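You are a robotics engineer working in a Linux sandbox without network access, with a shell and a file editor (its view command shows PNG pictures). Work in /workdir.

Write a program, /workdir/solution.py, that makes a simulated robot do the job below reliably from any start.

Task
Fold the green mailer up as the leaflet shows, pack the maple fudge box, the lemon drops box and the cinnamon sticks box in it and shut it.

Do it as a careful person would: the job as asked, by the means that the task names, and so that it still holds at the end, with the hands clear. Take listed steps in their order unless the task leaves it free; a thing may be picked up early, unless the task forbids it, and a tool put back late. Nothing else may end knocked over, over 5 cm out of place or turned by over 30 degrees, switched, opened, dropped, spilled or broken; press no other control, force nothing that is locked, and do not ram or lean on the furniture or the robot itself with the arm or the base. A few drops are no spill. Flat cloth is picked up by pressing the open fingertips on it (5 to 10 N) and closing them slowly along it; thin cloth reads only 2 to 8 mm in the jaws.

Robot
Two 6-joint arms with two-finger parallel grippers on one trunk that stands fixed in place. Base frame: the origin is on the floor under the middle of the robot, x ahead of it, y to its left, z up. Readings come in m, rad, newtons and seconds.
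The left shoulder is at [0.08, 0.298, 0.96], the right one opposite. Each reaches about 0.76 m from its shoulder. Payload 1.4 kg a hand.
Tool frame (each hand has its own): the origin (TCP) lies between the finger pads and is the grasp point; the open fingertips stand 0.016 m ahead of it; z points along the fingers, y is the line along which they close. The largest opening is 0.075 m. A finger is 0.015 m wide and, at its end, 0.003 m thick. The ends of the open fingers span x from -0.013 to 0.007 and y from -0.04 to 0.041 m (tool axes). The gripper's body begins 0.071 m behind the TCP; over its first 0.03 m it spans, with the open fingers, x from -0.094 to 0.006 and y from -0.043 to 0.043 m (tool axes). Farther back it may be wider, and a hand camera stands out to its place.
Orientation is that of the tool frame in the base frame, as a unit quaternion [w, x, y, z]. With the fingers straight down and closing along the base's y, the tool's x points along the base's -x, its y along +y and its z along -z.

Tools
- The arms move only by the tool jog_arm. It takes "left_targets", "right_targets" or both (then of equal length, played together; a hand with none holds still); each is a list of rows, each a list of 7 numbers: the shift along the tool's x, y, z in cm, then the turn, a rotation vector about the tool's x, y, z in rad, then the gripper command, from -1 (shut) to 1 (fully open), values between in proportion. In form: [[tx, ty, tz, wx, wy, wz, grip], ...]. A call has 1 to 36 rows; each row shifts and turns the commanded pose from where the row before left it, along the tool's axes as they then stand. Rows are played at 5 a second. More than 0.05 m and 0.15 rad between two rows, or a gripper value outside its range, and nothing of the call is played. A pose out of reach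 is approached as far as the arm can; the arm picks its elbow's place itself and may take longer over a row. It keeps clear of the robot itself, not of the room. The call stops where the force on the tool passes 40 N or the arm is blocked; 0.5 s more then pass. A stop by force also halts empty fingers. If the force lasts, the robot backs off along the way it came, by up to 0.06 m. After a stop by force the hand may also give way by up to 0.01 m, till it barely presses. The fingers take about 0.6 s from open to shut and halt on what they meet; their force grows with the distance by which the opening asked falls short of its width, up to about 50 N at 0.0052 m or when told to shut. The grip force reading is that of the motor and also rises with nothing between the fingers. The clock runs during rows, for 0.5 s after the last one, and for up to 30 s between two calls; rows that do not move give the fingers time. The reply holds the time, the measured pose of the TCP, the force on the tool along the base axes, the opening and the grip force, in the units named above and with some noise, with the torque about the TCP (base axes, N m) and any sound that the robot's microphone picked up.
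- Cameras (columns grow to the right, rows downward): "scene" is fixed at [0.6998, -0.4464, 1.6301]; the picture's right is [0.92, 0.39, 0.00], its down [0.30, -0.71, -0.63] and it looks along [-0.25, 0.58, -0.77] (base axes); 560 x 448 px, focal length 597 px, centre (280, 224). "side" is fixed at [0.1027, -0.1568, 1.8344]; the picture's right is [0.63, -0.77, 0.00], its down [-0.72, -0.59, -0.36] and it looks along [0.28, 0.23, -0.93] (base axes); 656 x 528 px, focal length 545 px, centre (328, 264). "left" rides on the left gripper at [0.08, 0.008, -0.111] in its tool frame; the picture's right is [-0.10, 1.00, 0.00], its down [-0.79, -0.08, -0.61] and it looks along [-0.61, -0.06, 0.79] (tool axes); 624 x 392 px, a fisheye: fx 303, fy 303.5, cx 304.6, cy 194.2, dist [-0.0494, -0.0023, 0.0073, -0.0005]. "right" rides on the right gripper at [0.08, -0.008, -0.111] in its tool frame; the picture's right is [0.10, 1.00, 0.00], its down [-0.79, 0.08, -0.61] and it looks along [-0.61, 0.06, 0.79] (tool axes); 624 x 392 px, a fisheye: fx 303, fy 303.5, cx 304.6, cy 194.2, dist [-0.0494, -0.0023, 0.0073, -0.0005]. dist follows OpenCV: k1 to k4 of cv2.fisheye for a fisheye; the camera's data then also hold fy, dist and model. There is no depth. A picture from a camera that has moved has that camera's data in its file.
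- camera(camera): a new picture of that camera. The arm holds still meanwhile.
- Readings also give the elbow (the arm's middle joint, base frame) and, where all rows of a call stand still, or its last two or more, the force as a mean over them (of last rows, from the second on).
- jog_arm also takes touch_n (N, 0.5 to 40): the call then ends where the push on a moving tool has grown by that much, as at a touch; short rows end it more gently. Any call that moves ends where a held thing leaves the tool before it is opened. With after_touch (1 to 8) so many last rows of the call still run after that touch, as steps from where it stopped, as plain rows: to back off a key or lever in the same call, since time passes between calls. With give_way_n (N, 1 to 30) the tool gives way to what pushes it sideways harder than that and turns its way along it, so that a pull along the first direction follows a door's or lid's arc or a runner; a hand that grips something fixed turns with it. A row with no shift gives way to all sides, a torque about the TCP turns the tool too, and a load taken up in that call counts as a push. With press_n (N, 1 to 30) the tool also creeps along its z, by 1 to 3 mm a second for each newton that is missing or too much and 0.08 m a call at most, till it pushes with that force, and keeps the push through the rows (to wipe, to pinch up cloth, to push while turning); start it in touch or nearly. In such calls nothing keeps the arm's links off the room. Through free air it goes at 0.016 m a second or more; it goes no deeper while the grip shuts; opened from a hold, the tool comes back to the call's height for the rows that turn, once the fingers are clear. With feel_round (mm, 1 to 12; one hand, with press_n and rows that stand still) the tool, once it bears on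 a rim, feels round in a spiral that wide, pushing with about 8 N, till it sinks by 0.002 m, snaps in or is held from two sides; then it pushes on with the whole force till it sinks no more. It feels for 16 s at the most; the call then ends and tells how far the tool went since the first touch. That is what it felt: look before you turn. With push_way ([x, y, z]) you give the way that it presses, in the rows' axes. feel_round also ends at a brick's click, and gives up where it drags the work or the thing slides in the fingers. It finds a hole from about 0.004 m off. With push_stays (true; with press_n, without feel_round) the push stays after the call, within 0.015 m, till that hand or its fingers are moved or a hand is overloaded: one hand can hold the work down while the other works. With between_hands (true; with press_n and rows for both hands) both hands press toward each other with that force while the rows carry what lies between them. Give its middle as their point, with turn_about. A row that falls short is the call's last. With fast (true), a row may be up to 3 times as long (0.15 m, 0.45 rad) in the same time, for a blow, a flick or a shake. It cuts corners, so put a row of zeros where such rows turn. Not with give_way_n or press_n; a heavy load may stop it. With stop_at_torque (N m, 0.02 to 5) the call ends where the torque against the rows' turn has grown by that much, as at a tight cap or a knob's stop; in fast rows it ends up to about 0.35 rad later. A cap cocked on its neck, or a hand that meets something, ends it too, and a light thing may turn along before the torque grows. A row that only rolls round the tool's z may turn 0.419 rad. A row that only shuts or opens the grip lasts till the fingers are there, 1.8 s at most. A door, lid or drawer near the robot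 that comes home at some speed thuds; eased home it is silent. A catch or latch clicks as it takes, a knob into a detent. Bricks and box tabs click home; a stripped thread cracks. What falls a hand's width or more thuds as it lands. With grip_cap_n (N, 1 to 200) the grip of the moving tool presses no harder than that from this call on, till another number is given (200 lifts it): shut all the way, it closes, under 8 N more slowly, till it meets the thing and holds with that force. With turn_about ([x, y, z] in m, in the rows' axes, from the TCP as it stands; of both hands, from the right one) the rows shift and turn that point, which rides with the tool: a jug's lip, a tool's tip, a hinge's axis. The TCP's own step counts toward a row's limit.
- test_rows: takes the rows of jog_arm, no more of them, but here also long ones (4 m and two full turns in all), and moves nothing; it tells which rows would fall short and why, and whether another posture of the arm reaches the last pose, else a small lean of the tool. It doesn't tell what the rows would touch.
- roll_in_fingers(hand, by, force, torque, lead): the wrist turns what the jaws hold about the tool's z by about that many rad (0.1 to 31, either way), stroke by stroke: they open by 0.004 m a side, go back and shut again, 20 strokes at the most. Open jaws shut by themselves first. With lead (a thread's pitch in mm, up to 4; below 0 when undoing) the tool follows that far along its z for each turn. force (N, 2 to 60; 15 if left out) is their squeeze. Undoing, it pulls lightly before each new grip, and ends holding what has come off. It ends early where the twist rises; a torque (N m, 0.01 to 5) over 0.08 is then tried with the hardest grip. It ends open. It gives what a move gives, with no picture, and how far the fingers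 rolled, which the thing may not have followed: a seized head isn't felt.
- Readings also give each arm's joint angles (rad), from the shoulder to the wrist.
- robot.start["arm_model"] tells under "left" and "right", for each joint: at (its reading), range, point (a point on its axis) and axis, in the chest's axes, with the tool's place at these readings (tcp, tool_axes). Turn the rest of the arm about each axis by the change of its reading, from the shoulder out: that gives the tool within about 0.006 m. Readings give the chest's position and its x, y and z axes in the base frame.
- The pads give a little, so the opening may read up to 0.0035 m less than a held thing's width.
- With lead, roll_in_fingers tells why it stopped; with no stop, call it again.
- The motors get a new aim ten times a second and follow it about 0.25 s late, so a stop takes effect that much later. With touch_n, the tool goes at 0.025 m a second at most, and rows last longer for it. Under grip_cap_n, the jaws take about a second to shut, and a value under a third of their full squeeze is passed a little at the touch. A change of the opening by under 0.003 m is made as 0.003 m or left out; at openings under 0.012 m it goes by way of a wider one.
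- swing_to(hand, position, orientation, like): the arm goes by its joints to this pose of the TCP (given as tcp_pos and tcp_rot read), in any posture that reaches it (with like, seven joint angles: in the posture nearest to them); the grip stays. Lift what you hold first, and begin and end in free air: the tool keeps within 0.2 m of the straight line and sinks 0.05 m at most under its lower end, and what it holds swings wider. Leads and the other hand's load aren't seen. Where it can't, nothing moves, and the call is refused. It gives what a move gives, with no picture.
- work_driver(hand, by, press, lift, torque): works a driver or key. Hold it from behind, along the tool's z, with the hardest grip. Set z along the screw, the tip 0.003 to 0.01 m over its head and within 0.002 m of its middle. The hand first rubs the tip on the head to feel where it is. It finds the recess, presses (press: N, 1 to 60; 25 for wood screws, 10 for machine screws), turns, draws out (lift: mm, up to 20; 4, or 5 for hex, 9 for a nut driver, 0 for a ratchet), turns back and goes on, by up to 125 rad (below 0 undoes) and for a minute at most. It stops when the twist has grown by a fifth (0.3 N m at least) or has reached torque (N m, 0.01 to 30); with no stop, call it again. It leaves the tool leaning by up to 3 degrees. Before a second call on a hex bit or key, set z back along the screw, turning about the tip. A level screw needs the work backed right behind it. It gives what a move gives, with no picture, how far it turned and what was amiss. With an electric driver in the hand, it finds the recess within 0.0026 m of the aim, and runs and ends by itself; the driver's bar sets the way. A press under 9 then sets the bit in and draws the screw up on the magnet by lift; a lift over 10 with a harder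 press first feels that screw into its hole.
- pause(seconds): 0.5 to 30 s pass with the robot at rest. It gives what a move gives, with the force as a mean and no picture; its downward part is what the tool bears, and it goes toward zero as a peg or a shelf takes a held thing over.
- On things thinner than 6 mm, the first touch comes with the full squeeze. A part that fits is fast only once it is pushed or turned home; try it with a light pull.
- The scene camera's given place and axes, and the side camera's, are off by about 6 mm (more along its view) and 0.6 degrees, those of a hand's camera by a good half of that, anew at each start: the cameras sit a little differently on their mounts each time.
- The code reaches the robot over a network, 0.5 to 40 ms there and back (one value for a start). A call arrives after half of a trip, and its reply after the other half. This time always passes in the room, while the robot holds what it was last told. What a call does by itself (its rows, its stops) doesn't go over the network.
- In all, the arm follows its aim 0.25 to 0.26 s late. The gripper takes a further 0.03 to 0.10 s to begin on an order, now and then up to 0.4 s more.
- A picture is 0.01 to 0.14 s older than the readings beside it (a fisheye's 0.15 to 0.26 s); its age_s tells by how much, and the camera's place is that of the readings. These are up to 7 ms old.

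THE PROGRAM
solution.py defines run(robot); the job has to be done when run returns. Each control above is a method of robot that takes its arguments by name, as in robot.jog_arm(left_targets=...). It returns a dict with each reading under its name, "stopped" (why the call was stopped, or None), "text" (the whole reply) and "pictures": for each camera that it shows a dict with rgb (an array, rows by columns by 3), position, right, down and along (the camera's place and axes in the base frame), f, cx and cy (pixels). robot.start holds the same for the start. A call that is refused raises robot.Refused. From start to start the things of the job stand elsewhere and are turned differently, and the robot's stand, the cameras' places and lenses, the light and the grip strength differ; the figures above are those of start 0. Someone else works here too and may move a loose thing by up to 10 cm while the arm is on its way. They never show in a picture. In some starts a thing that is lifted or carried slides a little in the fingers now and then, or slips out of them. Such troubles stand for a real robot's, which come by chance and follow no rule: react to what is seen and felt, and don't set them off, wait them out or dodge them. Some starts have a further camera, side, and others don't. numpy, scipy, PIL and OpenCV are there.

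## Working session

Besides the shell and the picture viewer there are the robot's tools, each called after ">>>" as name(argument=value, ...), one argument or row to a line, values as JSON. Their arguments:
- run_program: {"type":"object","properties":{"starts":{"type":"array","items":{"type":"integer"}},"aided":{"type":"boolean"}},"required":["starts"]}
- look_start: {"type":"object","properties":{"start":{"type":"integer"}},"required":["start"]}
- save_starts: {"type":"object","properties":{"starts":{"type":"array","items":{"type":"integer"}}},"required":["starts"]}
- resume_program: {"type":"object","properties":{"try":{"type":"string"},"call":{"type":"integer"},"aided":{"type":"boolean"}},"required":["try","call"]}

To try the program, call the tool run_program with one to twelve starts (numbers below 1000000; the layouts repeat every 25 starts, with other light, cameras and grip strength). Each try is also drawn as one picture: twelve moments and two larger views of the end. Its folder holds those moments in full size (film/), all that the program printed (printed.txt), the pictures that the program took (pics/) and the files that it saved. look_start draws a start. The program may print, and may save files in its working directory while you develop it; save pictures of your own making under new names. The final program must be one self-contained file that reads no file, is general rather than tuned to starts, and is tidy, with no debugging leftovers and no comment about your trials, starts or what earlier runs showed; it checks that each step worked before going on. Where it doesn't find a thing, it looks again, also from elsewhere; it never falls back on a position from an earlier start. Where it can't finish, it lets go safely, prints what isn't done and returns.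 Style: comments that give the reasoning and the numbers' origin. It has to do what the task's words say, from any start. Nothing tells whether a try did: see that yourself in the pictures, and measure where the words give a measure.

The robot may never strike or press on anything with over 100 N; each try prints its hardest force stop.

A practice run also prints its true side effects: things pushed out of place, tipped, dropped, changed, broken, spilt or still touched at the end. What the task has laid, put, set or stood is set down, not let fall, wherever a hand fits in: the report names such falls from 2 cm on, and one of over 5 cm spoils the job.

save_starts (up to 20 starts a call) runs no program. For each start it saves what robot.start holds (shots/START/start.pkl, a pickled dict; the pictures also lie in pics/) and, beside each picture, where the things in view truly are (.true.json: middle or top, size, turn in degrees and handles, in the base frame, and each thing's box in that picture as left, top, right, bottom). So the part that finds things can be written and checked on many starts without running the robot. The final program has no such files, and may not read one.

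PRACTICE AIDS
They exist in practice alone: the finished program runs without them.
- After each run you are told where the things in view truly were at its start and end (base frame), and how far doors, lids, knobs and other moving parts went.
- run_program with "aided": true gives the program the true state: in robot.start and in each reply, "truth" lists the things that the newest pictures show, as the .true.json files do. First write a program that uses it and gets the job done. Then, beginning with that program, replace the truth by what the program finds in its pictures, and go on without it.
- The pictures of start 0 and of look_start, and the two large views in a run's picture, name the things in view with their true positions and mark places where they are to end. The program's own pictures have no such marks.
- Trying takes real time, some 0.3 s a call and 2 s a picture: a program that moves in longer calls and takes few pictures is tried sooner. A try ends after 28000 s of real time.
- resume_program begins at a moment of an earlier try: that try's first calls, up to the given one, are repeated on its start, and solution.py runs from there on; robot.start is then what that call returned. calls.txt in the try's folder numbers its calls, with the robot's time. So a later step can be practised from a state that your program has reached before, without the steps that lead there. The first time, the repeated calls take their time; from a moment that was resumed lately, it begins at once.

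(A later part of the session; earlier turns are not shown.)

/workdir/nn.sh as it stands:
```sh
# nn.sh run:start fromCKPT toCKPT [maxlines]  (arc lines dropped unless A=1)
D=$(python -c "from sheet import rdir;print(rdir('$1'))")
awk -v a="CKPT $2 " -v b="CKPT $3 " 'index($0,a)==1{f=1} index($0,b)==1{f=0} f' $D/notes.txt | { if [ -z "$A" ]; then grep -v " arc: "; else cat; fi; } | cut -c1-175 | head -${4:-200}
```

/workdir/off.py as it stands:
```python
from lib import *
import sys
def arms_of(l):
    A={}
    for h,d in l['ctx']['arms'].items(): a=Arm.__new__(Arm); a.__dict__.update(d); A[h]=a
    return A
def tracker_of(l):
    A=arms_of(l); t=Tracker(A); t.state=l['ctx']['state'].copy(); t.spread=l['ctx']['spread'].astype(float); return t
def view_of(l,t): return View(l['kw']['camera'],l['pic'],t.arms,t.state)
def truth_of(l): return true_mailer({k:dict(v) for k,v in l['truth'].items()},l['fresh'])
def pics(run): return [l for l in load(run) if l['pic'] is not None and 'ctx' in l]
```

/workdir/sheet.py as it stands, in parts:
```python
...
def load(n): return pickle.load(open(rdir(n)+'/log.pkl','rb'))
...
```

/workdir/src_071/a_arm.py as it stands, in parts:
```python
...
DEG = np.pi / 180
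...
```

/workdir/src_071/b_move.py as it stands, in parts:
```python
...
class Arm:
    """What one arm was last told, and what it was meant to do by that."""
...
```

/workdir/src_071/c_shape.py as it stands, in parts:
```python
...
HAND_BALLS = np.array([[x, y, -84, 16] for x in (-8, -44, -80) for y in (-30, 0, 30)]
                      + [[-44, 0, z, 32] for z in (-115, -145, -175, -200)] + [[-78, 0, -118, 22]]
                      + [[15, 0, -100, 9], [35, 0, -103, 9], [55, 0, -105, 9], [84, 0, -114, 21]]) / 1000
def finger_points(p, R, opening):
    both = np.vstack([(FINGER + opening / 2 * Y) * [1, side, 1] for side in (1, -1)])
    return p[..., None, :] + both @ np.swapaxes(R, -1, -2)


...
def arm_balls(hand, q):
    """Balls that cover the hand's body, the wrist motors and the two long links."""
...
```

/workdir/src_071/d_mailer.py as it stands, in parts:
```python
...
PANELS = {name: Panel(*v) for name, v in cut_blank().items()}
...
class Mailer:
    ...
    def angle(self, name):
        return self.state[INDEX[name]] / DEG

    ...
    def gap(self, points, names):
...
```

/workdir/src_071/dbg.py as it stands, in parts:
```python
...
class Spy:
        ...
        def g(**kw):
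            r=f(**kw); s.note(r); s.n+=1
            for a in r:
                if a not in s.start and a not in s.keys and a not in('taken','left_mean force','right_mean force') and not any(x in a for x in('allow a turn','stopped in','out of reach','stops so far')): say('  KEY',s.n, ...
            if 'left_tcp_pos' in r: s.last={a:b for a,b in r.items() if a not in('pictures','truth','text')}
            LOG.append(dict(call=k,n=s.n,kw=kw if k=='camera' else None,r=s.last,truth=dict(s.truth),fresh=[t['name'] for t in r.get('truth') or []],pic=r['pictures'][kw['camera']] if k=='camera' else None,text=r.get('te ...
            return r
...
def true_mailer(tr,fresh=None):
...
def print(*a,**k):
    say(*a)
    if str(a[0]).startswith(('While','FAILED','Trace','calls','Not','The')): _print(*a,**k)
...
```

```bash
cd /workdir && sh nn.sh 71:39 C end 70 | cut -c1-190; cat t53.py; sed -n 1,95p src/b_move.py
```

```text
CKPT C call 718 clock 957.5 wall 943
   locate maple fudge 0.03 1.64
     723 maple fudge False true [335.2 150.1 16] 40 tilt 0 err [8 -6]
   locate lemon drops 0.03 1.9
     728 lemon drops False true [279.4 217.8 16] 40 tilt 0 err [8 -10]
   locate cinnamon sticks 0.03 2.26
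     733 cinnamon sticks False true [223.6 285.4 16] 40 tilt 0 err [12 -10]
relocate [(['left'], 0.365, 0.106, -25)]
   look 737 left 1  [1 -2 0] [11 -2 -1] 
  744 hold: off [-2 0 0] w 2.5 F [4 1 1] Ft [-3 -11 3]  moved [-3 -8 2]
  745 slid: off [-1 1 5] w 2.5 F [-5 2 0] Ft [-12 1 2]  moved [74 -15 61]
left hand   row 3 (row 3: the arm would meet the other arm; short by 0.019 m and 0.0 rad)
   753 see0 316/345 [] [12 -3 -1]  | 
CKPT C0 call 753 clock 1013.1 wall 1001
--- maple fudge right 3 True
     aim 0.93 [8.7 -9.6] -1.0
  762 touch: off [-1 -6 -8] w 74.7 F [1 2 7] Ft [16 42 3]  moved [-12 -2 1]
    height -3
  765 shut: off [1 -1 -3] w 51.8 F [2 5 0] Ft [11 31 2]  moved [-12 -2 1]
   look 770 right 1 NO MATCH [0 0 0] [12 -3 -1] 
   look 772 right 3  [0 0 0] [12 -3 -1] 
  782 down: off [-2 0 0] w 51.8 F [1 5 7] Ft [6 38 3]  moved [-13 -2 1]
   locate maple fudge 0.03 1.74
     790 maple fudge True true [-15.9 -7 3] 0 tilt 0 err [9 2]
CKPT C1 call 790 clock 1060.6 wall 1032
--- lemon drops left 2 False
     aim 0.42 [18.2 -9.6] -1.6
  796 touch: off [2 0 -3] w 75.0 F [5 2 8]  moved [-13 -4 1]
    height 3
  802 shut: off [1 0 3] w 52.7 F [4 1 2] Ft [-7 -2 -1]  moved [-13 -4 1]
  810 down: off [-1 -2 1] w 52.7 F [0 1 6] Ft [2 -7 0]  moved [-13 -4 1]
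   locate lemon drops 0.03 2.48
     818 lemon drops False true [107.8 165.8 0] -66 tilt 0 err [16 -8]
--- lemon drops left 2 True
     aim 0.88 [11.5 -6.1] -0.9
  827 touch: off [0 -5 -4] w 74.4 F [-1 -5 7] back=91 lid=-37 moved [-21 -18 -2]
    height 2
  831 shut: off [0 2 2] w 52.4 F [0 1 -2]  moved [-21 -18 -2]
   look 836 left 1 NO MATCH [0 0 0] [26 8 2] lid:-37>-32
   look 838 left 3 NO MATCH [0 0 0] [26 8 2] lid:-37>-32
While packing the lemon drops box: the mailer is not where it was.
  848 down: off [-1 1 2] w 52.4 F [-1 0 6] Ft [1 -6 0]  moved [-21 -18 -2]
   855 see0 618/711 [] [12 -3 -1]  | 
   locate lemon drops 0.03 2.6
     861 lemon drops False true [106.5 186.1 0] -65 tilt 0 err [14 -8]
--- lemon drops left 5 True
     aim 0.96 [11 -6.1] -1.3
  870 touch: off [0 -1 -5] w 75.0 F [0 4 6] Ft [0 -7 2] wingR=-6 moved [-27 -23 -4]
    height 1
  875 shut: off [-1 -2 1] w 52.7 F [1 -1 4]  moved [-27 -23 -4]
   look 880 left 1 NO MATCH [0 0 0] [35 9 4] 
   look 882 left 3 NO MATCH [0 0 0] [35 9 4] 
  890 down: off [3 -3 2] w 52.4 F [0 0 10] back=88 lid=-35 innerL=98 moved [-27 -23 -4]
   locate lemon drops 0.03 1.92
     898 lemon drops True true [-12.8 -2.8 19] 1 tilt 0 err [8 1]
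CKPT C2 call 898 clock 1242.1 wall 1157
--- cinnamon sticks left -0 True
     aim 0.17 [21.7 -11.1] -1.0
  906 touch: off [8 4 -2] w 75.0 F [-9 -3 7] Ft [101 47 -5]  moved [-27 -17 -4]
    height 2
  912 shut: off [0 -2 -1] w 44.0 F [-2 0 3] Ft [163 77 -2]  moved [-27 -17 -4]
  lag left 130 [-0.03 0.06 0.08 0.3 -0.1 -0.02]
Stopped: stopped in row 4 (left hand): the arm was blocked (hand on something o
While packing the cinnamon sticks box: the left arm was stopped on its way.
  925 down: off [-3 -3 -3] w 44.0 F [-12 -5 14] Ft [121 58 -4] back=91 lid=4 wingL~-18 wingR=2 topR=84 innerR=96 moved [-65 -60 -10]
   932 see0 359/569 NO [] [11 -3 0] lid:4>-36 wingR:2>-5 innerR:96>101 | 
   938 see1 40/415 NO [] [-20 38 23] back:85>91 lid:63>-36 tuck:11>0 innerL:89>101 wingR:-0>-4 innerR:87>101 | back=85 lid=63 tuck=11 wingL~-7 topL=67 innerL=89 wingR=-0 topR=
   943 see2 170/473 NO [] [13 1 -3] lid:20>-36 wingL:-6>2 wingR:-0>-4 innerR:87>101 | back=87 lid=20 tuck=0 TILT2
   948 see3 15/317 NO [] [-35 33 27] back:86>91 lid:70>-36 tuck:8>0 innerL:82>101 wingR:-0>-4 innerR:87>101 | lid=70 tuck=8 topL=70 innerL=82 TILT36
While looking: the mailer is not to be recognised.
from off import *
L=load(sys.argv[1]); a,b=map(int,sys.argv[2:4]); hand=sys.argv[4]
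for l in L:
    if a<=l['n']<=b and l['call']!='camera':
        T=true_mailer({k:dict(v) for k,v in l['truth'].items()},l['fresh']); r=l['r']; q=np.array(r[hand+'_joint angles'])[[0,1,3,4,5,6]] if hand+'_joint angles' in r else None
        A=Arm(hand,r) if 0 else None
        import re
        q=ARMQ(r,hand); c,rad=arm_balls(hand,q); g=np.array([T.gap(c,[n]) for n in PANELS])-rad; i,j=np.unravel_index(g.argmin(),g.shape)
        print(l['n'],'tcp',np.round(r[hand+'_tcp_pos'],3),'q',q.round(2),list(PANELS)[i],'ball',j,'of',len(HAND_BALLS),round(g.min()*1000),(T.place*[1e3,1e3,1/DEG]).round(),round(T.angle('lid')))


# ------------------------------------------------------------------ motion
# Each joint stops short of its aim by a dead band (friction over stiffness), so the
# aim is led by that much in the way the joint moves. A wanted push F is asked for as
# the joint deflection J'F / stiffness, which presses without dragging the tip along.
DEAD_BAND = np.array([7.5, 4, 9.6, 11.5, 12, 11.4]) / 1000    # measured by moving to and fro; it grows
DEAD_BAND_RISE = np.array([0, 53, 20, 66, 200, 0]) / 1000    # by this for each metre of the hand's lever on a joint
PLAY = np.array([2, 0, 0, 6, 6, 9]) / 1000    # a link trails its motor by this much more
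SAG = np.array([0, 0.002, 0.005, 0, 0, 0])
STIFFNESS = np.array([80, 80, 80, 10, 10, 10.])
TRIM = np.array([3, 4, 3, 1.8, 1.5, 1.0]) / STIFFNESS    # torques for about 8 N at the fingertips
FULL_OPEN = 0.075
NO_FORCE = np.zeros(6)    # force, and torque about the TCP


def between(a, b, step, angle, least=1):
    """Poses after a, up to b, along the straight line."""
    w = turn_of(a[1].T @ b[1])
    n = int(max(least, np.ceil(np.linalg.norm(b[0] - a[0]) / step), np.ceil(np.linalg.norm(w) / angle)))
    return [(a[0] + (b[0] - a[0]) * k / n, a[1] @ turn(w * k / n)) for k in range(1, n + 1)]


def most_press(hand, q):
    """The hardest downward push at a posture: an arm that is 0.1 m short of its aim counts as blocked."""
    J = jacobian(hand, q)[:3]
    return 0.075 / np.linalg.norm(J @ (J[2] / STIFFNESS))


def camera_pose(picture):
    axes = np.array([picture[k] for k in ('right', 'down', 'along')]).T
    return np.array(picture['position']), Rotation.from_matrix(axes).as_matrix()


class Arm:
    """What one arm was last told, and what it was meant to do by that."""

    def __init__(self, hand, reading):
        self.hand, self.opening = hand, FULL_OPEN
        self.lost = False    # a row fell short, so the robot's commanded pose may not be the one sent
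        self.carried = None    # points of the box in its jaws, in tool axes
        self.error = np.zeros(6)    # true joint angles less those read
        self.read(reading)
        self.restart()
        if hand in reading.get('pictures', ()):
            (p, R), (eye, axes) = self.pose_read, camera_pose(reading['pictures'][hand])
            self.seat = R.T @ (eye - p), R.T @ axes    # of the hand's camera

    def read(self, reading):
        w, x, y, z = reading[self.hand + '_tcp_rot']
        self.pose_read = (np.array(reading[self.hand + '_tcp_pos']), Rotation.from_quat([x, y, z, w]).as_matrix())
        self.q_read = inverse(self.hand, *self.pose_read)
        self.width = reading[self.hand + '_grip_width']
        self.load = np.array(reading[self.hand + '_contact_force'])

    def restart(self):
        """At the start and after a stop, the robot counts rows from where the tool stands."""
        self.sent, self.aim = self.pose_read, self.q_read
        self.lead, self.trim, self.force = np.zeros(6), np.zeros(6), NO_FORCE
        self.wanted = self.pose()

    def slack(self):
        return PLAY * self.lead

    def joints(self):
        return self.q_read + self.error - self.slack()

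    def pose(self):
        return forward(self.hand, self.joints())[:2]

    def correct(self, gain=0.8, most=1.0):
        """Adds what the joints fell short by to their aim: called often, this stiffens the arm up to a limit."""
        miss = inverse(self.hand, *self.wanted) - self.joints()
        miss[np.abs(miss) < [0.001, 0.001, 0.0015, 0.003, 0.003, 0.006]] = 0    # under 0.5 mm at the fingertips
        limit = TRIM * [most, most, most, 1, 1, 1]    # a wrist that is asked for more counts as blocked
        self.trim = np.clip(self.trim + gain * miss, -limit, limit)
        self.lead += 0.5 * np.abs(np.sign(miss)) * (np.sign(miss) - self.lead)    # half the way only, so as not to overshoot

    def rows(self, p, R, opening, force):
        """The jog rows that bring the tool to a true pose, pushing with a force."""
        q = inverse(self.hand, p, R) - self.error
        aim = q + jacobian(self.hand, q).T @ force / STIFFNESS
        _, axes, at, about = forward(self.hand, q)
        band = DEAD_BAND + DEAD_BAND_RISE * np.abs(np.cross(about, at[4] + 0.04 * axes[:, 2] - at)[:, 2])
        self.lead = np.clip(self.lead + 3 * (aim - self.aim) / band, -1, 1)
        self.aim, self.wanted, self.opening, self.force = aim, (p, R), opening, force
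        goal = forward(self.hand, np.clip(aim + self.trim + band * self.lead + self.slack() - SAG, Q_LOW, Q_HIGH))[:2]
        rows = []
        for p1, R1 in between(self.sent, goal, 0.049, 0.149):
            p0, R0 = self.sent
            rows.append([*(100 * R0.T @ (p1 - p0)).tolist(), *turn_of(R0.T @ R1).tolist(),
                         float(np.clip(2 * opening / FULL_OPEN - 1, -1, 1))])
            self.sent = p1, R1
        return rows
```

```bash
cd /workdir && cat > t53.py <<'E'
from off import *
L=load(sys.argv[1]); a,b=map(int,sys.argv[2:4]); hand=sys.argv[4]
for l in L:
    if a<=l['n']<=b and l['call']!='camera':
        T=true_mailer({k:dict(v) for k,v in l['truth'].items()},l['fresh']); r=l['r']
        A=Arm(hand,{k:v for k,v in r.items() if k!='pictures'}); q=A.q_read
        c,rad=arm_balls(hand,q); g=np.array([T.gap(c,[n]) for n in PANELS])-rad; i,j=np.unravel_index(g.argmin(),g.shape)
        p,R=A.pose_read; f=np.array([T.gap(finger_points(p,R,A.width),[n]).min() for n in PANELS])
        print(l['n'],'tcp',np.round(r[hand+'_tcp_pos'],3),'q',q.round(2),list(PANELS)[i],'ball',j-len(HAND_BALLS),round(g.min()*1000),'fing',list(PANELS)[f.argmin()],round(f.min()*1000),(T.place*[1e3,1e3,1/DEG]).round(),round(T.angle('lid')))
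E
OMP_NUM_THREADS=1 python t53.py 71:39 819 829 left;OMP_NUM_THREADS=1 python t53.py 71:39 862 871 left; OMP_NUM_THREADS=1 python t53.py 71:39 899 940 left
```

```text
819 tcp [0.54 0.209 0.822] q [-0.05 1 0.99 1.16 -0.64 -1.48] tuck ball -12 21 fing wing R 4 [354 106 -24] -35
820 tcp [0.543 0.209 0.822] q [-0.05 1.01 0.99 1.15 -0.64 -1.51] tuck ball -12 21 fing wing R 6 [354 106 -24] -35
822 tcp [0.535 0.209 0.791] q [-0.05 1.02 1.09 1.05 -0.66 -1.53] lid ball -12 26 fing wing R 9 [344 98 -26] -37
823 tcp [0.533 0.214 0.787] q [-0.05 1.03 1.08 1.07 -0.63 -1.54] lid ball -12 28 fing wing R 13 [344 98 -26] -37
824 tcp [0.539 0.214 0.791] q [-0.05 1.03 1.06 1.07 -0.62 -1.54] lid ball -12 28 fing wing R 12 [344 98 -26] -37
825 tcp [0.538 0.214 0.791] q [-0.05 1.03 1.06 1.07 -0.62 -1.54] lid ball -12 28 fing wing R 12 [344 98 -26] -37
826 tcp [0.535 0.215 0.79] q [-0.05 1.03 1.08 1.07 -0.63 -1.52] lid ball -12 28 fing wing R 12 [344 98 -26] -37
827 tcp [0.531 0.214 0.766] q [-0.05 1.06 1.1 1.02 -0.62 -1.52] wing R ball -12 33 fing wing R 24 [344 98 -26] -37
828 tcp [0.529 0.212 0.77] q [-0.05 1.06 1.09 1.04 -0.64 -1.52] wing R ball -12 32 fing wing R 20 [344 98 -26] -37
829 tcp [0.531 0.211 0.773] q [-0.05 1.05 1.1 1.03 -0.64 -1.52] wing R ball -12 31 fing wing R 18 [344 98 -26] -37
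862 tcp [0.535 0.212 0.822] q [-0.11 0.98 1 1.16 -0.46 -1.43] lid ball -12 22 fing wing R 10 [342 97 -26] -37
863 tcp [0.537 0.211 0.821] q [-0.11 0.98 1 1.15 -0.47 -1.45] lid ball -12 21 fing wing R 11 [342 97 -26] -37
865 tcp [0.536 0.212 0.798] q [-0.11 1 1.05 1.09 -0.47 -1.49] lid ball -12 21 fing wing R 7 [324 87 -30] -52
866 tcp [0.533 0.213 0.786] q [-0.11 1.03 1.06 1.08 -0.46 -1.51] lid ball -12 45 fing wing R 29 [321 86 -30] -36
867 tcp [0.531 0.216 0.784] q [-0.11 1.03 1.07 1.08 -0.44 -1.51] wing R ball -12 45 fing wing R 30 [321 86 -30] -36
868 tcp [0.53 0.213 0.784] q [-0.12 1.03 1.06 1.08 -0.44 -1.49] wing R ball -12 42 fing wing R 26 [321 86 -30] -36
869 tcp [0.528 0.214 0.787] q [-0.11 1.03 1.05 1.11 -0.45 -1.49] lid ball -12 42 fing wing R 26 [321 86 -30] -36
870 tcp [0.532 0.215 0.765] q [-0.11 1.05 1.1 1.01 -0.45 -1.49] wing R ball -12 48 fing wing R 39 [321 86 -30] -36
871 tcp [0.533 0.214 0.777] q [-0.11 1.03 1.08 1.04 -0.45 -1.49] wing R ball -12 45 fing wing R 32 [321 86 -30] -36
899 tcp [0.65 0.023 0.818] q [-0.38 1.25 0.66 0.48 -0.32 -0.28] tuck ball 6 41 fing wing R 108 [324 92 -30] -34
900 tcp [0.652 0.02 0.821] q [-0.38 1.25 0.65 0.47 -0.33 -0.28] tuck ball 6 41 fing wing R 110 [324 92 -30] -34
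902 tcp [0.657 0.019 0.794] q [-0.37 1.36 0.54 0.5 -0.34 -0.28] tuck ball 6 21 fing wing R 112 [324 92 -30] -34
903 tcp [0.66 0.015 0.797] q [-0.38 1.38 0.49 0.51 -0.33 -0.29] tuck ball 6 20 fing wing R 117 [324 92 -30] -34
904 tcp [0.661 0.016 0.796] q [-0.38 1.38 0.49 0.51 -0.33 -0.29] tuck ball 6 19 fing wing R 116 [324 92 -30] -34
905 tcp [0.66 0.015 0.792] q [-0.38 1.4 0.45 0.53 -0.33 -0.3] tuck ball 6 16 fing wing R 116 [324 92 -30] -34
906 tcp [0.67 0.012 0.771] q [-0.38 1.41 0.56 0.36 -0.32 -0.3] tuck ball 8 9 fing wing R 132 [324 92 -30] -34
907 tcp [0.67 0.011 0.78] q [-0.38 1.42 0.49 0.42 -0.33 -0.3] tuck ball 6 12 fing wing R 128 [324 92 -30] -34
908 tcp [0.658 0.015 0.774] q [-0.38 1.38 0.58 0.42 -0.33 -0.3] tuck ball 8 15 fing wing R 121 [324 92 -30] -34
909 tcp [0.656 0.016 0.773] q [-0.38 1.38 0.57 0.44 -0.33 -0.3] tuck ball 8 15 fing wing R 120 [324 92 -30] -34
910 tcp [0.655 0.016 0.773] q [-0.38 1.4 0.54 0.47 -0.33 -0.3] tuck ball 8 15 fing wing R 119 [324 92 -30] -34
911 tcp [0.655 0.015 0.773] q [-0.38 1.4 0.52 0.48 -0.33 -0.29] tuck ball 8 15 fing wing R 120 [324 92 -30] -34
912 tcp [0.66 0.012 0.774] q [-0.38 1.43 0.47 0.48 -0.34 -0.29] tuck ball 6 11 fing wing R 123 [324 92 -30] -34
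913 tcp [0.638 0.021 0.779] q [-0.38 1.42 0.41 0.66 -0.34 -0.28] tuck ball 6 15 fing wing R 103 [324 92 -30] -34
914 tcp [0.382 0.094 0.94] q [-0.66 -0.17 2.59 -0.43 0.24 0.14] lid ball -1 3 fing tuck 7 [283 82 -26] 24
915 tcp [0.386 0.094 0.945] q [-0.66 -0.17 2.59 -0.46 0.26 0.14] lid ball -1 0 fing tuck 5 [285 82 -26] 22
916 tcp [0.385 0.089 0.944] q [-0.66 -0.16 2.59 -0.47 0.24 0.13] lid ball -1 0 fing tuck 7 [284 81 -27] 24
917 tcp [0.649 0.02 0.799] q [-0.38 1.4 0.4 0.65 -0.33 -0.31] tuck ball 11 35 fing wing R 162 [271 70 -37] 4
918 tcp [0.651 0.019 0.804] q [-0.38 1.41 0.36 0.67 -0.33 -0.32] tuck ball 11 34 fing wing R 164 [271 70 -37] 4
919 tcp [0.656 0.017 0.806] q [-0.38 1.39 0.42 0.6 -0.33 -0.31] tuck ball 11 35 fing wing R 168 [271 70 -37] 4
920 tcp [0.652 0.017 0.802] q [-0.38 1.37 0.47 0.59 -0.33 -0.29] tuck ball 11 36 fing wing R 164 [271 70 -37] 4
921 tcp [0.649 0.02 0.804] q [-0.38 1.39 0.41 0.65 -0.33 -0.29] tuck ball 11 36 fing wing R 163 [271 70 -37] 4
922 tcp [0.646 0.022 0.797] q [-0.38 1.39 0.43 0.64 -0.33 -0.29] tuck ball 11 36 fing wing R 160 [271 70 -37] 4
923 tcp [0.647 0.022 0.785] q [-0.37 1.37 0.52 0.56 -0.34 -0.29] tuck ball 11 37 fing wing R 162 [271 70 -37] 4
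924 tcp [0.654 0.017 0.773] q [-0.38 1.4 0.52 0.48 -0.34 -0.28] tuck ball 11 35 fing wing R 173 [271 70 -37] 4
925 tcp [0.657 0.015 0.771] q [-0.38 1.4 0.53 0.45 -0.33 -0.28] tuck ball 11 35 fing wing R 176 [271 70 -37] 4
926 tcp [0.657 0.014 0.774] q [-0.38 1.35 0.65 0.36 -0.33 -0.28] tuck ball 11 36 fing wing R 174 [271 70 -37] 4
927 tcp [0.653 0.007 0.774] q [-0.4 1.35 0.66 0.36 -0.33 -0.28] tuck ball 11 34 fing wing R 161 [271 70 -37] 4
928 tcp [0.646 0.01 0.806] q [-0.39 1.31 0.57 0.52 -0.33 -0.28] tuck ball 11 36 fing wing R 149 [271 70 -37] 4
931 tcp [0.644 0.01 0.806] q [-0.4 1.31 0.58 0.53 -0.33 -0.28] tuck ball 11 36 fing wing R 147 [271 70 -37] 4
933 tcp [0.352 0.091 0.948] q [-0.66 0.57 1.24 1.39 0.02 -0.27] tuck ball -18 18 fing tuck 10 [271 70 -36] 4
934 tcp [0.344 0.094 0.896] q [-0.67 0.73 1.22 1.42 0.02 -0.24] wing R ball -12 74 fing lid 20 [279 80 -36] 63
937 tcp [0.343 0.094 0.896] q [-0.67 0.73 1.23 1.41 0.02 -0.24] wing R ball -12 73 fing lid 19 [279 80 -37] 63
939 tcp [0.356 0.086 0.935] q [-0.65 0.65 1.16 1.44 -0.02 -0.27] tuck ball -18 23 fing lid -1 [271 69 -35] 20
```

```bash
cd /workdir && OMP_NUM_THREADS=1 python t53.py 71:68 1024 1037 left | cut -c1-100; OMP_NUM_THREADS=1 python t53.py 71:68 1049 1060 left| cut -c1-100;  grep -h -A5 "^--- cinn" runs/07[01]_*/notes.txt | grep "^---\|touch\|shut\|height" | cut -c1-110 | paste - - - - | sed 's/  */ /g; s/moved[^]]*]//g' | cut -c1-260; sed -n 1,60p src/a_arm.py | grep -n "Q_LOW\|Q_HIGH\|def joint_room" ; grep -n -A8 "def joint_room" src/a_arm.py
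```

```text
1025 tcp [0.642 -0.051 0.799] q [-0.49 1.41 0.46 0.43 -0.27 -0.16] tuck ball 8 16 fing outer R 128 [
1026 tcp [0.645 -0.046 0.802] q [-0.48 1.4 0.46 0.45 -0.27 -0.17] tuck ball 8 15 fing outer R 125 [3
1027 tcp [0.642 -0.042 0.794] q [-0.48 1.41 0.46 0.46 -0.25 -0.18] tuck ball 8 13 fing outer R 121 [
1028 tcp [0.65 -0.045 0.81] q [-0.48 1.4 0.43 0.45 -0.25 -0.18] tuck ball 8 17 fing inner R 129 [319
1029 tcp [0.649 -0.045 0.805] q [-0.48 1.41 0.43 0.45 -0.25 -0.18] tuck ball 8 15 fing outer R 127 [
1030 tcp [0.655 -0.046 0.78] q [-0.48 1.43 0.5 0.32 -0.25 -0.18] tuck ball 8 4 fing inner R 127 [319
1031 tcp [0.657 -0.047 0.808] q [-0.48 1.43 0.39 0.43 -0.25 -0.18] tuck ball 8 12 fing outer R 132 [
1032 tcp [0.655 -0.049 0.81] q [-0.48 1.44 0.37 0.45 -0.25 -0.18] tuck ball 8 13 fing inner R 134 [3
1033 tcp [0.653 -0.05 0.798] q [-0.48 1.42 0.46 0.38 -0.26 -0.18] tuck ball 8 11 fing outer R 129 [3
1034 tcp [0.651 -0.049 0.797] q [-0.48 1.4 0.49 0.38 -0.26 -0.18] tuck ball 8 12 fing outer R 128 [3
1035 tcp [0.647 -0.045 0.793] q [-0.48 1.4 0.5 0.4 -0.26 -0.18] tuck ball 8 11 fing inner R 124 [319
1036 tcp [0.645 -0.048 0.792] q [-0.48 1.41 0.49 0.4 -0.26 -0.18] tuck ball 8 12 fing inner R 122 [3
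1037 tcp [0.647 -0.047 0.841] q [-0.48 1.4 0.31 0.58 -0.26 -0.18] tuck ball 8 30 fing wing R 126 [31
1049 tcp [0.623 -0.054 0.827] q [-0.51 1.21 0.74 0.35 -0.24 -0.13] wing R ball -1 39 fing wing R 117
1050 tcp [0.626 -0.055 0.831] q [-0.51 1.21 0.73 0.34 -0.24 -0.13] wing R ball -1 41 fing wing R 119
1052 tcp [0.643 -0.05 0.801] q [-0.49 1.4 0.48 0.43 -0.25 -0.15] tuck ball 8 17 fing outer R 129 [31
1053 tcp [0.647 -0.04 0.799] q [-0.47 1.39 0.5 0.42 -0.25 -0.16] tuck ball 8 13 fing inner R 122 [31
1054 tcp [0.652 -0.043 0.78] q [-0.47 1.4 0.56 0.3 -0.25 -0.17] tuck ball 8 5 fing inner R 124 [319 
1055 tcp [0.652 -0.042 0.793] q [-0.47 1.41 0.49 0.38 -0.25 -0.17] tuck ball 8 9 fing inner R 124 [3
1056 tcp [0.65 -0.043 0.794] q [-0.48 1.4 0.51 0.38 -0.24 -0.16] tuck ball 8 12 fing inner R 125 [31
1057 tcp [0.647 -0.042 0.789] q [-0.48 1.4 0.52 0.39 -0.24 -0.17] tuck ball 8 11 fing inner R 122 [3
1058 tcp [0.647 -0.04 0.787] q [-0.48 1.4 0.52 0.39 -0.24 -0.17] tuck ball 8 11 fing inner R 121 [31
1059 tcp [0.652 -0.043 0.8] q [-0.48 1.38 0.54 0.36 -0.24 -0.17] tuck ball 8 15 fing inner R 126 [31
1060 tcp [0.647 -0.04 0.845] q [-0.48 1.32 0.46 0.52 -0.24 -0.17] tuck ball 8 39 fing wing R 121 [31
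--- cinnamon sticks left 4 True	 861 touch: off [-3 -2 -3] w 75.1 F [4 2 10] Ft [13 5 1] 	 height 2	 864 shut: off [0 -1 4] w 43.8 F [8 5 -1] Ft [17 7 1] 
--- cinnamon sticks right 6 True	 842 touch: off [0 -1 -5] w 74.9 F [1 3 9] 	 height 1	 844 shut: off [2 2 4] w 44.1 F [2 5 0] 
--- cinnamon sticks left 4 True	 843 touch: off [0 0 -2] w 75.0 F [-3 0 6] Ft [-62 -16 3] 	 height 4	 849 shut: off [1 -2 1] w 44.1 F [-3 -2 0] Ft [-61 -16 -1] 
--- cinnamon sticks left -1 True	 845 touch: off [9 2 -2] rot [0 -3 0] w 74.9 F [-1 -1 7] Ft [2.705e+18 1.875e+18 -5.989e+16] front=89 lid=-34	 height 3	--- cinnamon sticks left 2 True
 887 touch: off [-1 2 -6] w 74.9 F [-6 -3 10] Ft [297 160 4] 	 height 0	 893 shut: off [-2 -2 -4] w 44.2 F [-5 -3 4] Ft [257 140 3] 	--- cinnamon sticks left 4 True
 899 touch: off [7 -1 0] w 74.7 F [4 1 4] Ft [-98 -31 5] 	 height 7	 905 shut: off [5 2 12] w 50.8 F [-6 -2 0] Ft [-105 -34 0] 	--- cinnamon sticks left 4 True
--- cinnamon sticks left 0 True	 1077 touch: off [-3 -2 -3] w 75.1 F [-4 0 6] Ft [12 2 0] 	 height 3	 1081 shut: off [0 1 1] w 44.0 F [6 2 1] 
--- cinnamon sticks left -0 True	 906 touch: off [8 4 -2] w 75.0 F [-9 -3 7] Ft [101 47 -5] 	 height 2	 912 shut: off [0 -2 -1] w 44.0 F [-2 0 3] Ft [163 77 -2] 
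--- cinnamon sticks left 2 True	 875 touch: off [6 4 -2] w 74.8 F [-3 -1 7] Ft [125 64 -4] 	 height 3	 881 shut: off [-4 -3 -2] w 44.4 F [0 1 4] Ft [154 80 -1] 
--- cinnamon sticks left 3 True	 941 touch: off [-4 0 -3] w 75.0 F [-2 0 6] Ft [-11 -3 1] 	 height 3	 947 shut: off [-1 -2 0] w 44.2 F [-4 -1 0] Ft [-26 -9 -2] 
--- cinnamon sticks left 4 True	 838 touch: off [6 1 -1] w 74.6 F [1 1 6] Ft [18 5 -1] back=89 	 height 5	 841 shut: off [-3 -3 4] w 43.9 F [-2 0 0] Ft [-28 -9 -1] 
--- cinnamon sticks left 3 True	 941 touch: off [2 1 -4] w 75.1 F [1 0 6] Ft [12 7 0] 	 height 2	 947 shut: off [-3 -2 1] w 48.1 F [2 2 -1] Ft [42 26 1] 
--- cinnamon sticks right 6 True	 922 touch: off [-1 -2 -2] w 74.6 F [1 3 10] Ft [2 8 1] 	 height 4	 924 shut: off [1 1 4] w 44.2 F [1 1 0] Ft [2 8 1] 
--- cinnamon sticks left 4 True	 1030 touch: off [9 3 0] w 74.9 F [-9 -3 7] Ft [-81 -26 1] 	 height 6	 1036 shut: off [3 -2 13] w 51.3 F [-5 -1 1] Ft [-81 -25 -2] 
--- cinnamon sticks left 4 True	 1054 touch: off [6 0 0] w 75.0 F [-3 -2 6] Ft [-51 -15 1] 	 height 6	 1059 shut: off [6 2 20] F [11 4 -2] Ft [-98 -29 -2] 
--- cinnamon sticks left 4 True	 1076 touch: off [7 2 1] w 75.0 F [-8 -2 6] Ft [71 21 0] 	 height 7	 1079 shut: off [0 -1 5] w 44.4 F [2 0 1] Ft [-52 -13 -2] 
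--- cinnamon sticks left 4 True	 1002 touch: off [-1 1 -3] w 74.9 F [-3 0 7] 	 height 3	 1005 shut: off [-2 -1 4] w 44.1 F [2 1 -1] 
58:Q_LOW = np.array([-2.58, -1.535, 0.27, -1.535, -1.535, -2.059])
59:Q_HIGH = np.array([2.58, 2.059, 3.054, 1.535, 1.535, 2.059])
112:def joint_room(q):
113-    """A nearly straight elbow sags by centimetres or flips over, so it keeps farther off its limit."""
114-    return np.minimum(q - Q_LOW - [0, 0, 0.25, 0, 0, 0], Q_HIGH - q).min(-1)
115-
116-
117-def tool_axes(along, close):
118-    """Tool orientation with the fingers along one direction, closing nearest to another."""
119-    z = unit(along)
120-    y = unit(close - dot(z, close)[..., None] * z)
```

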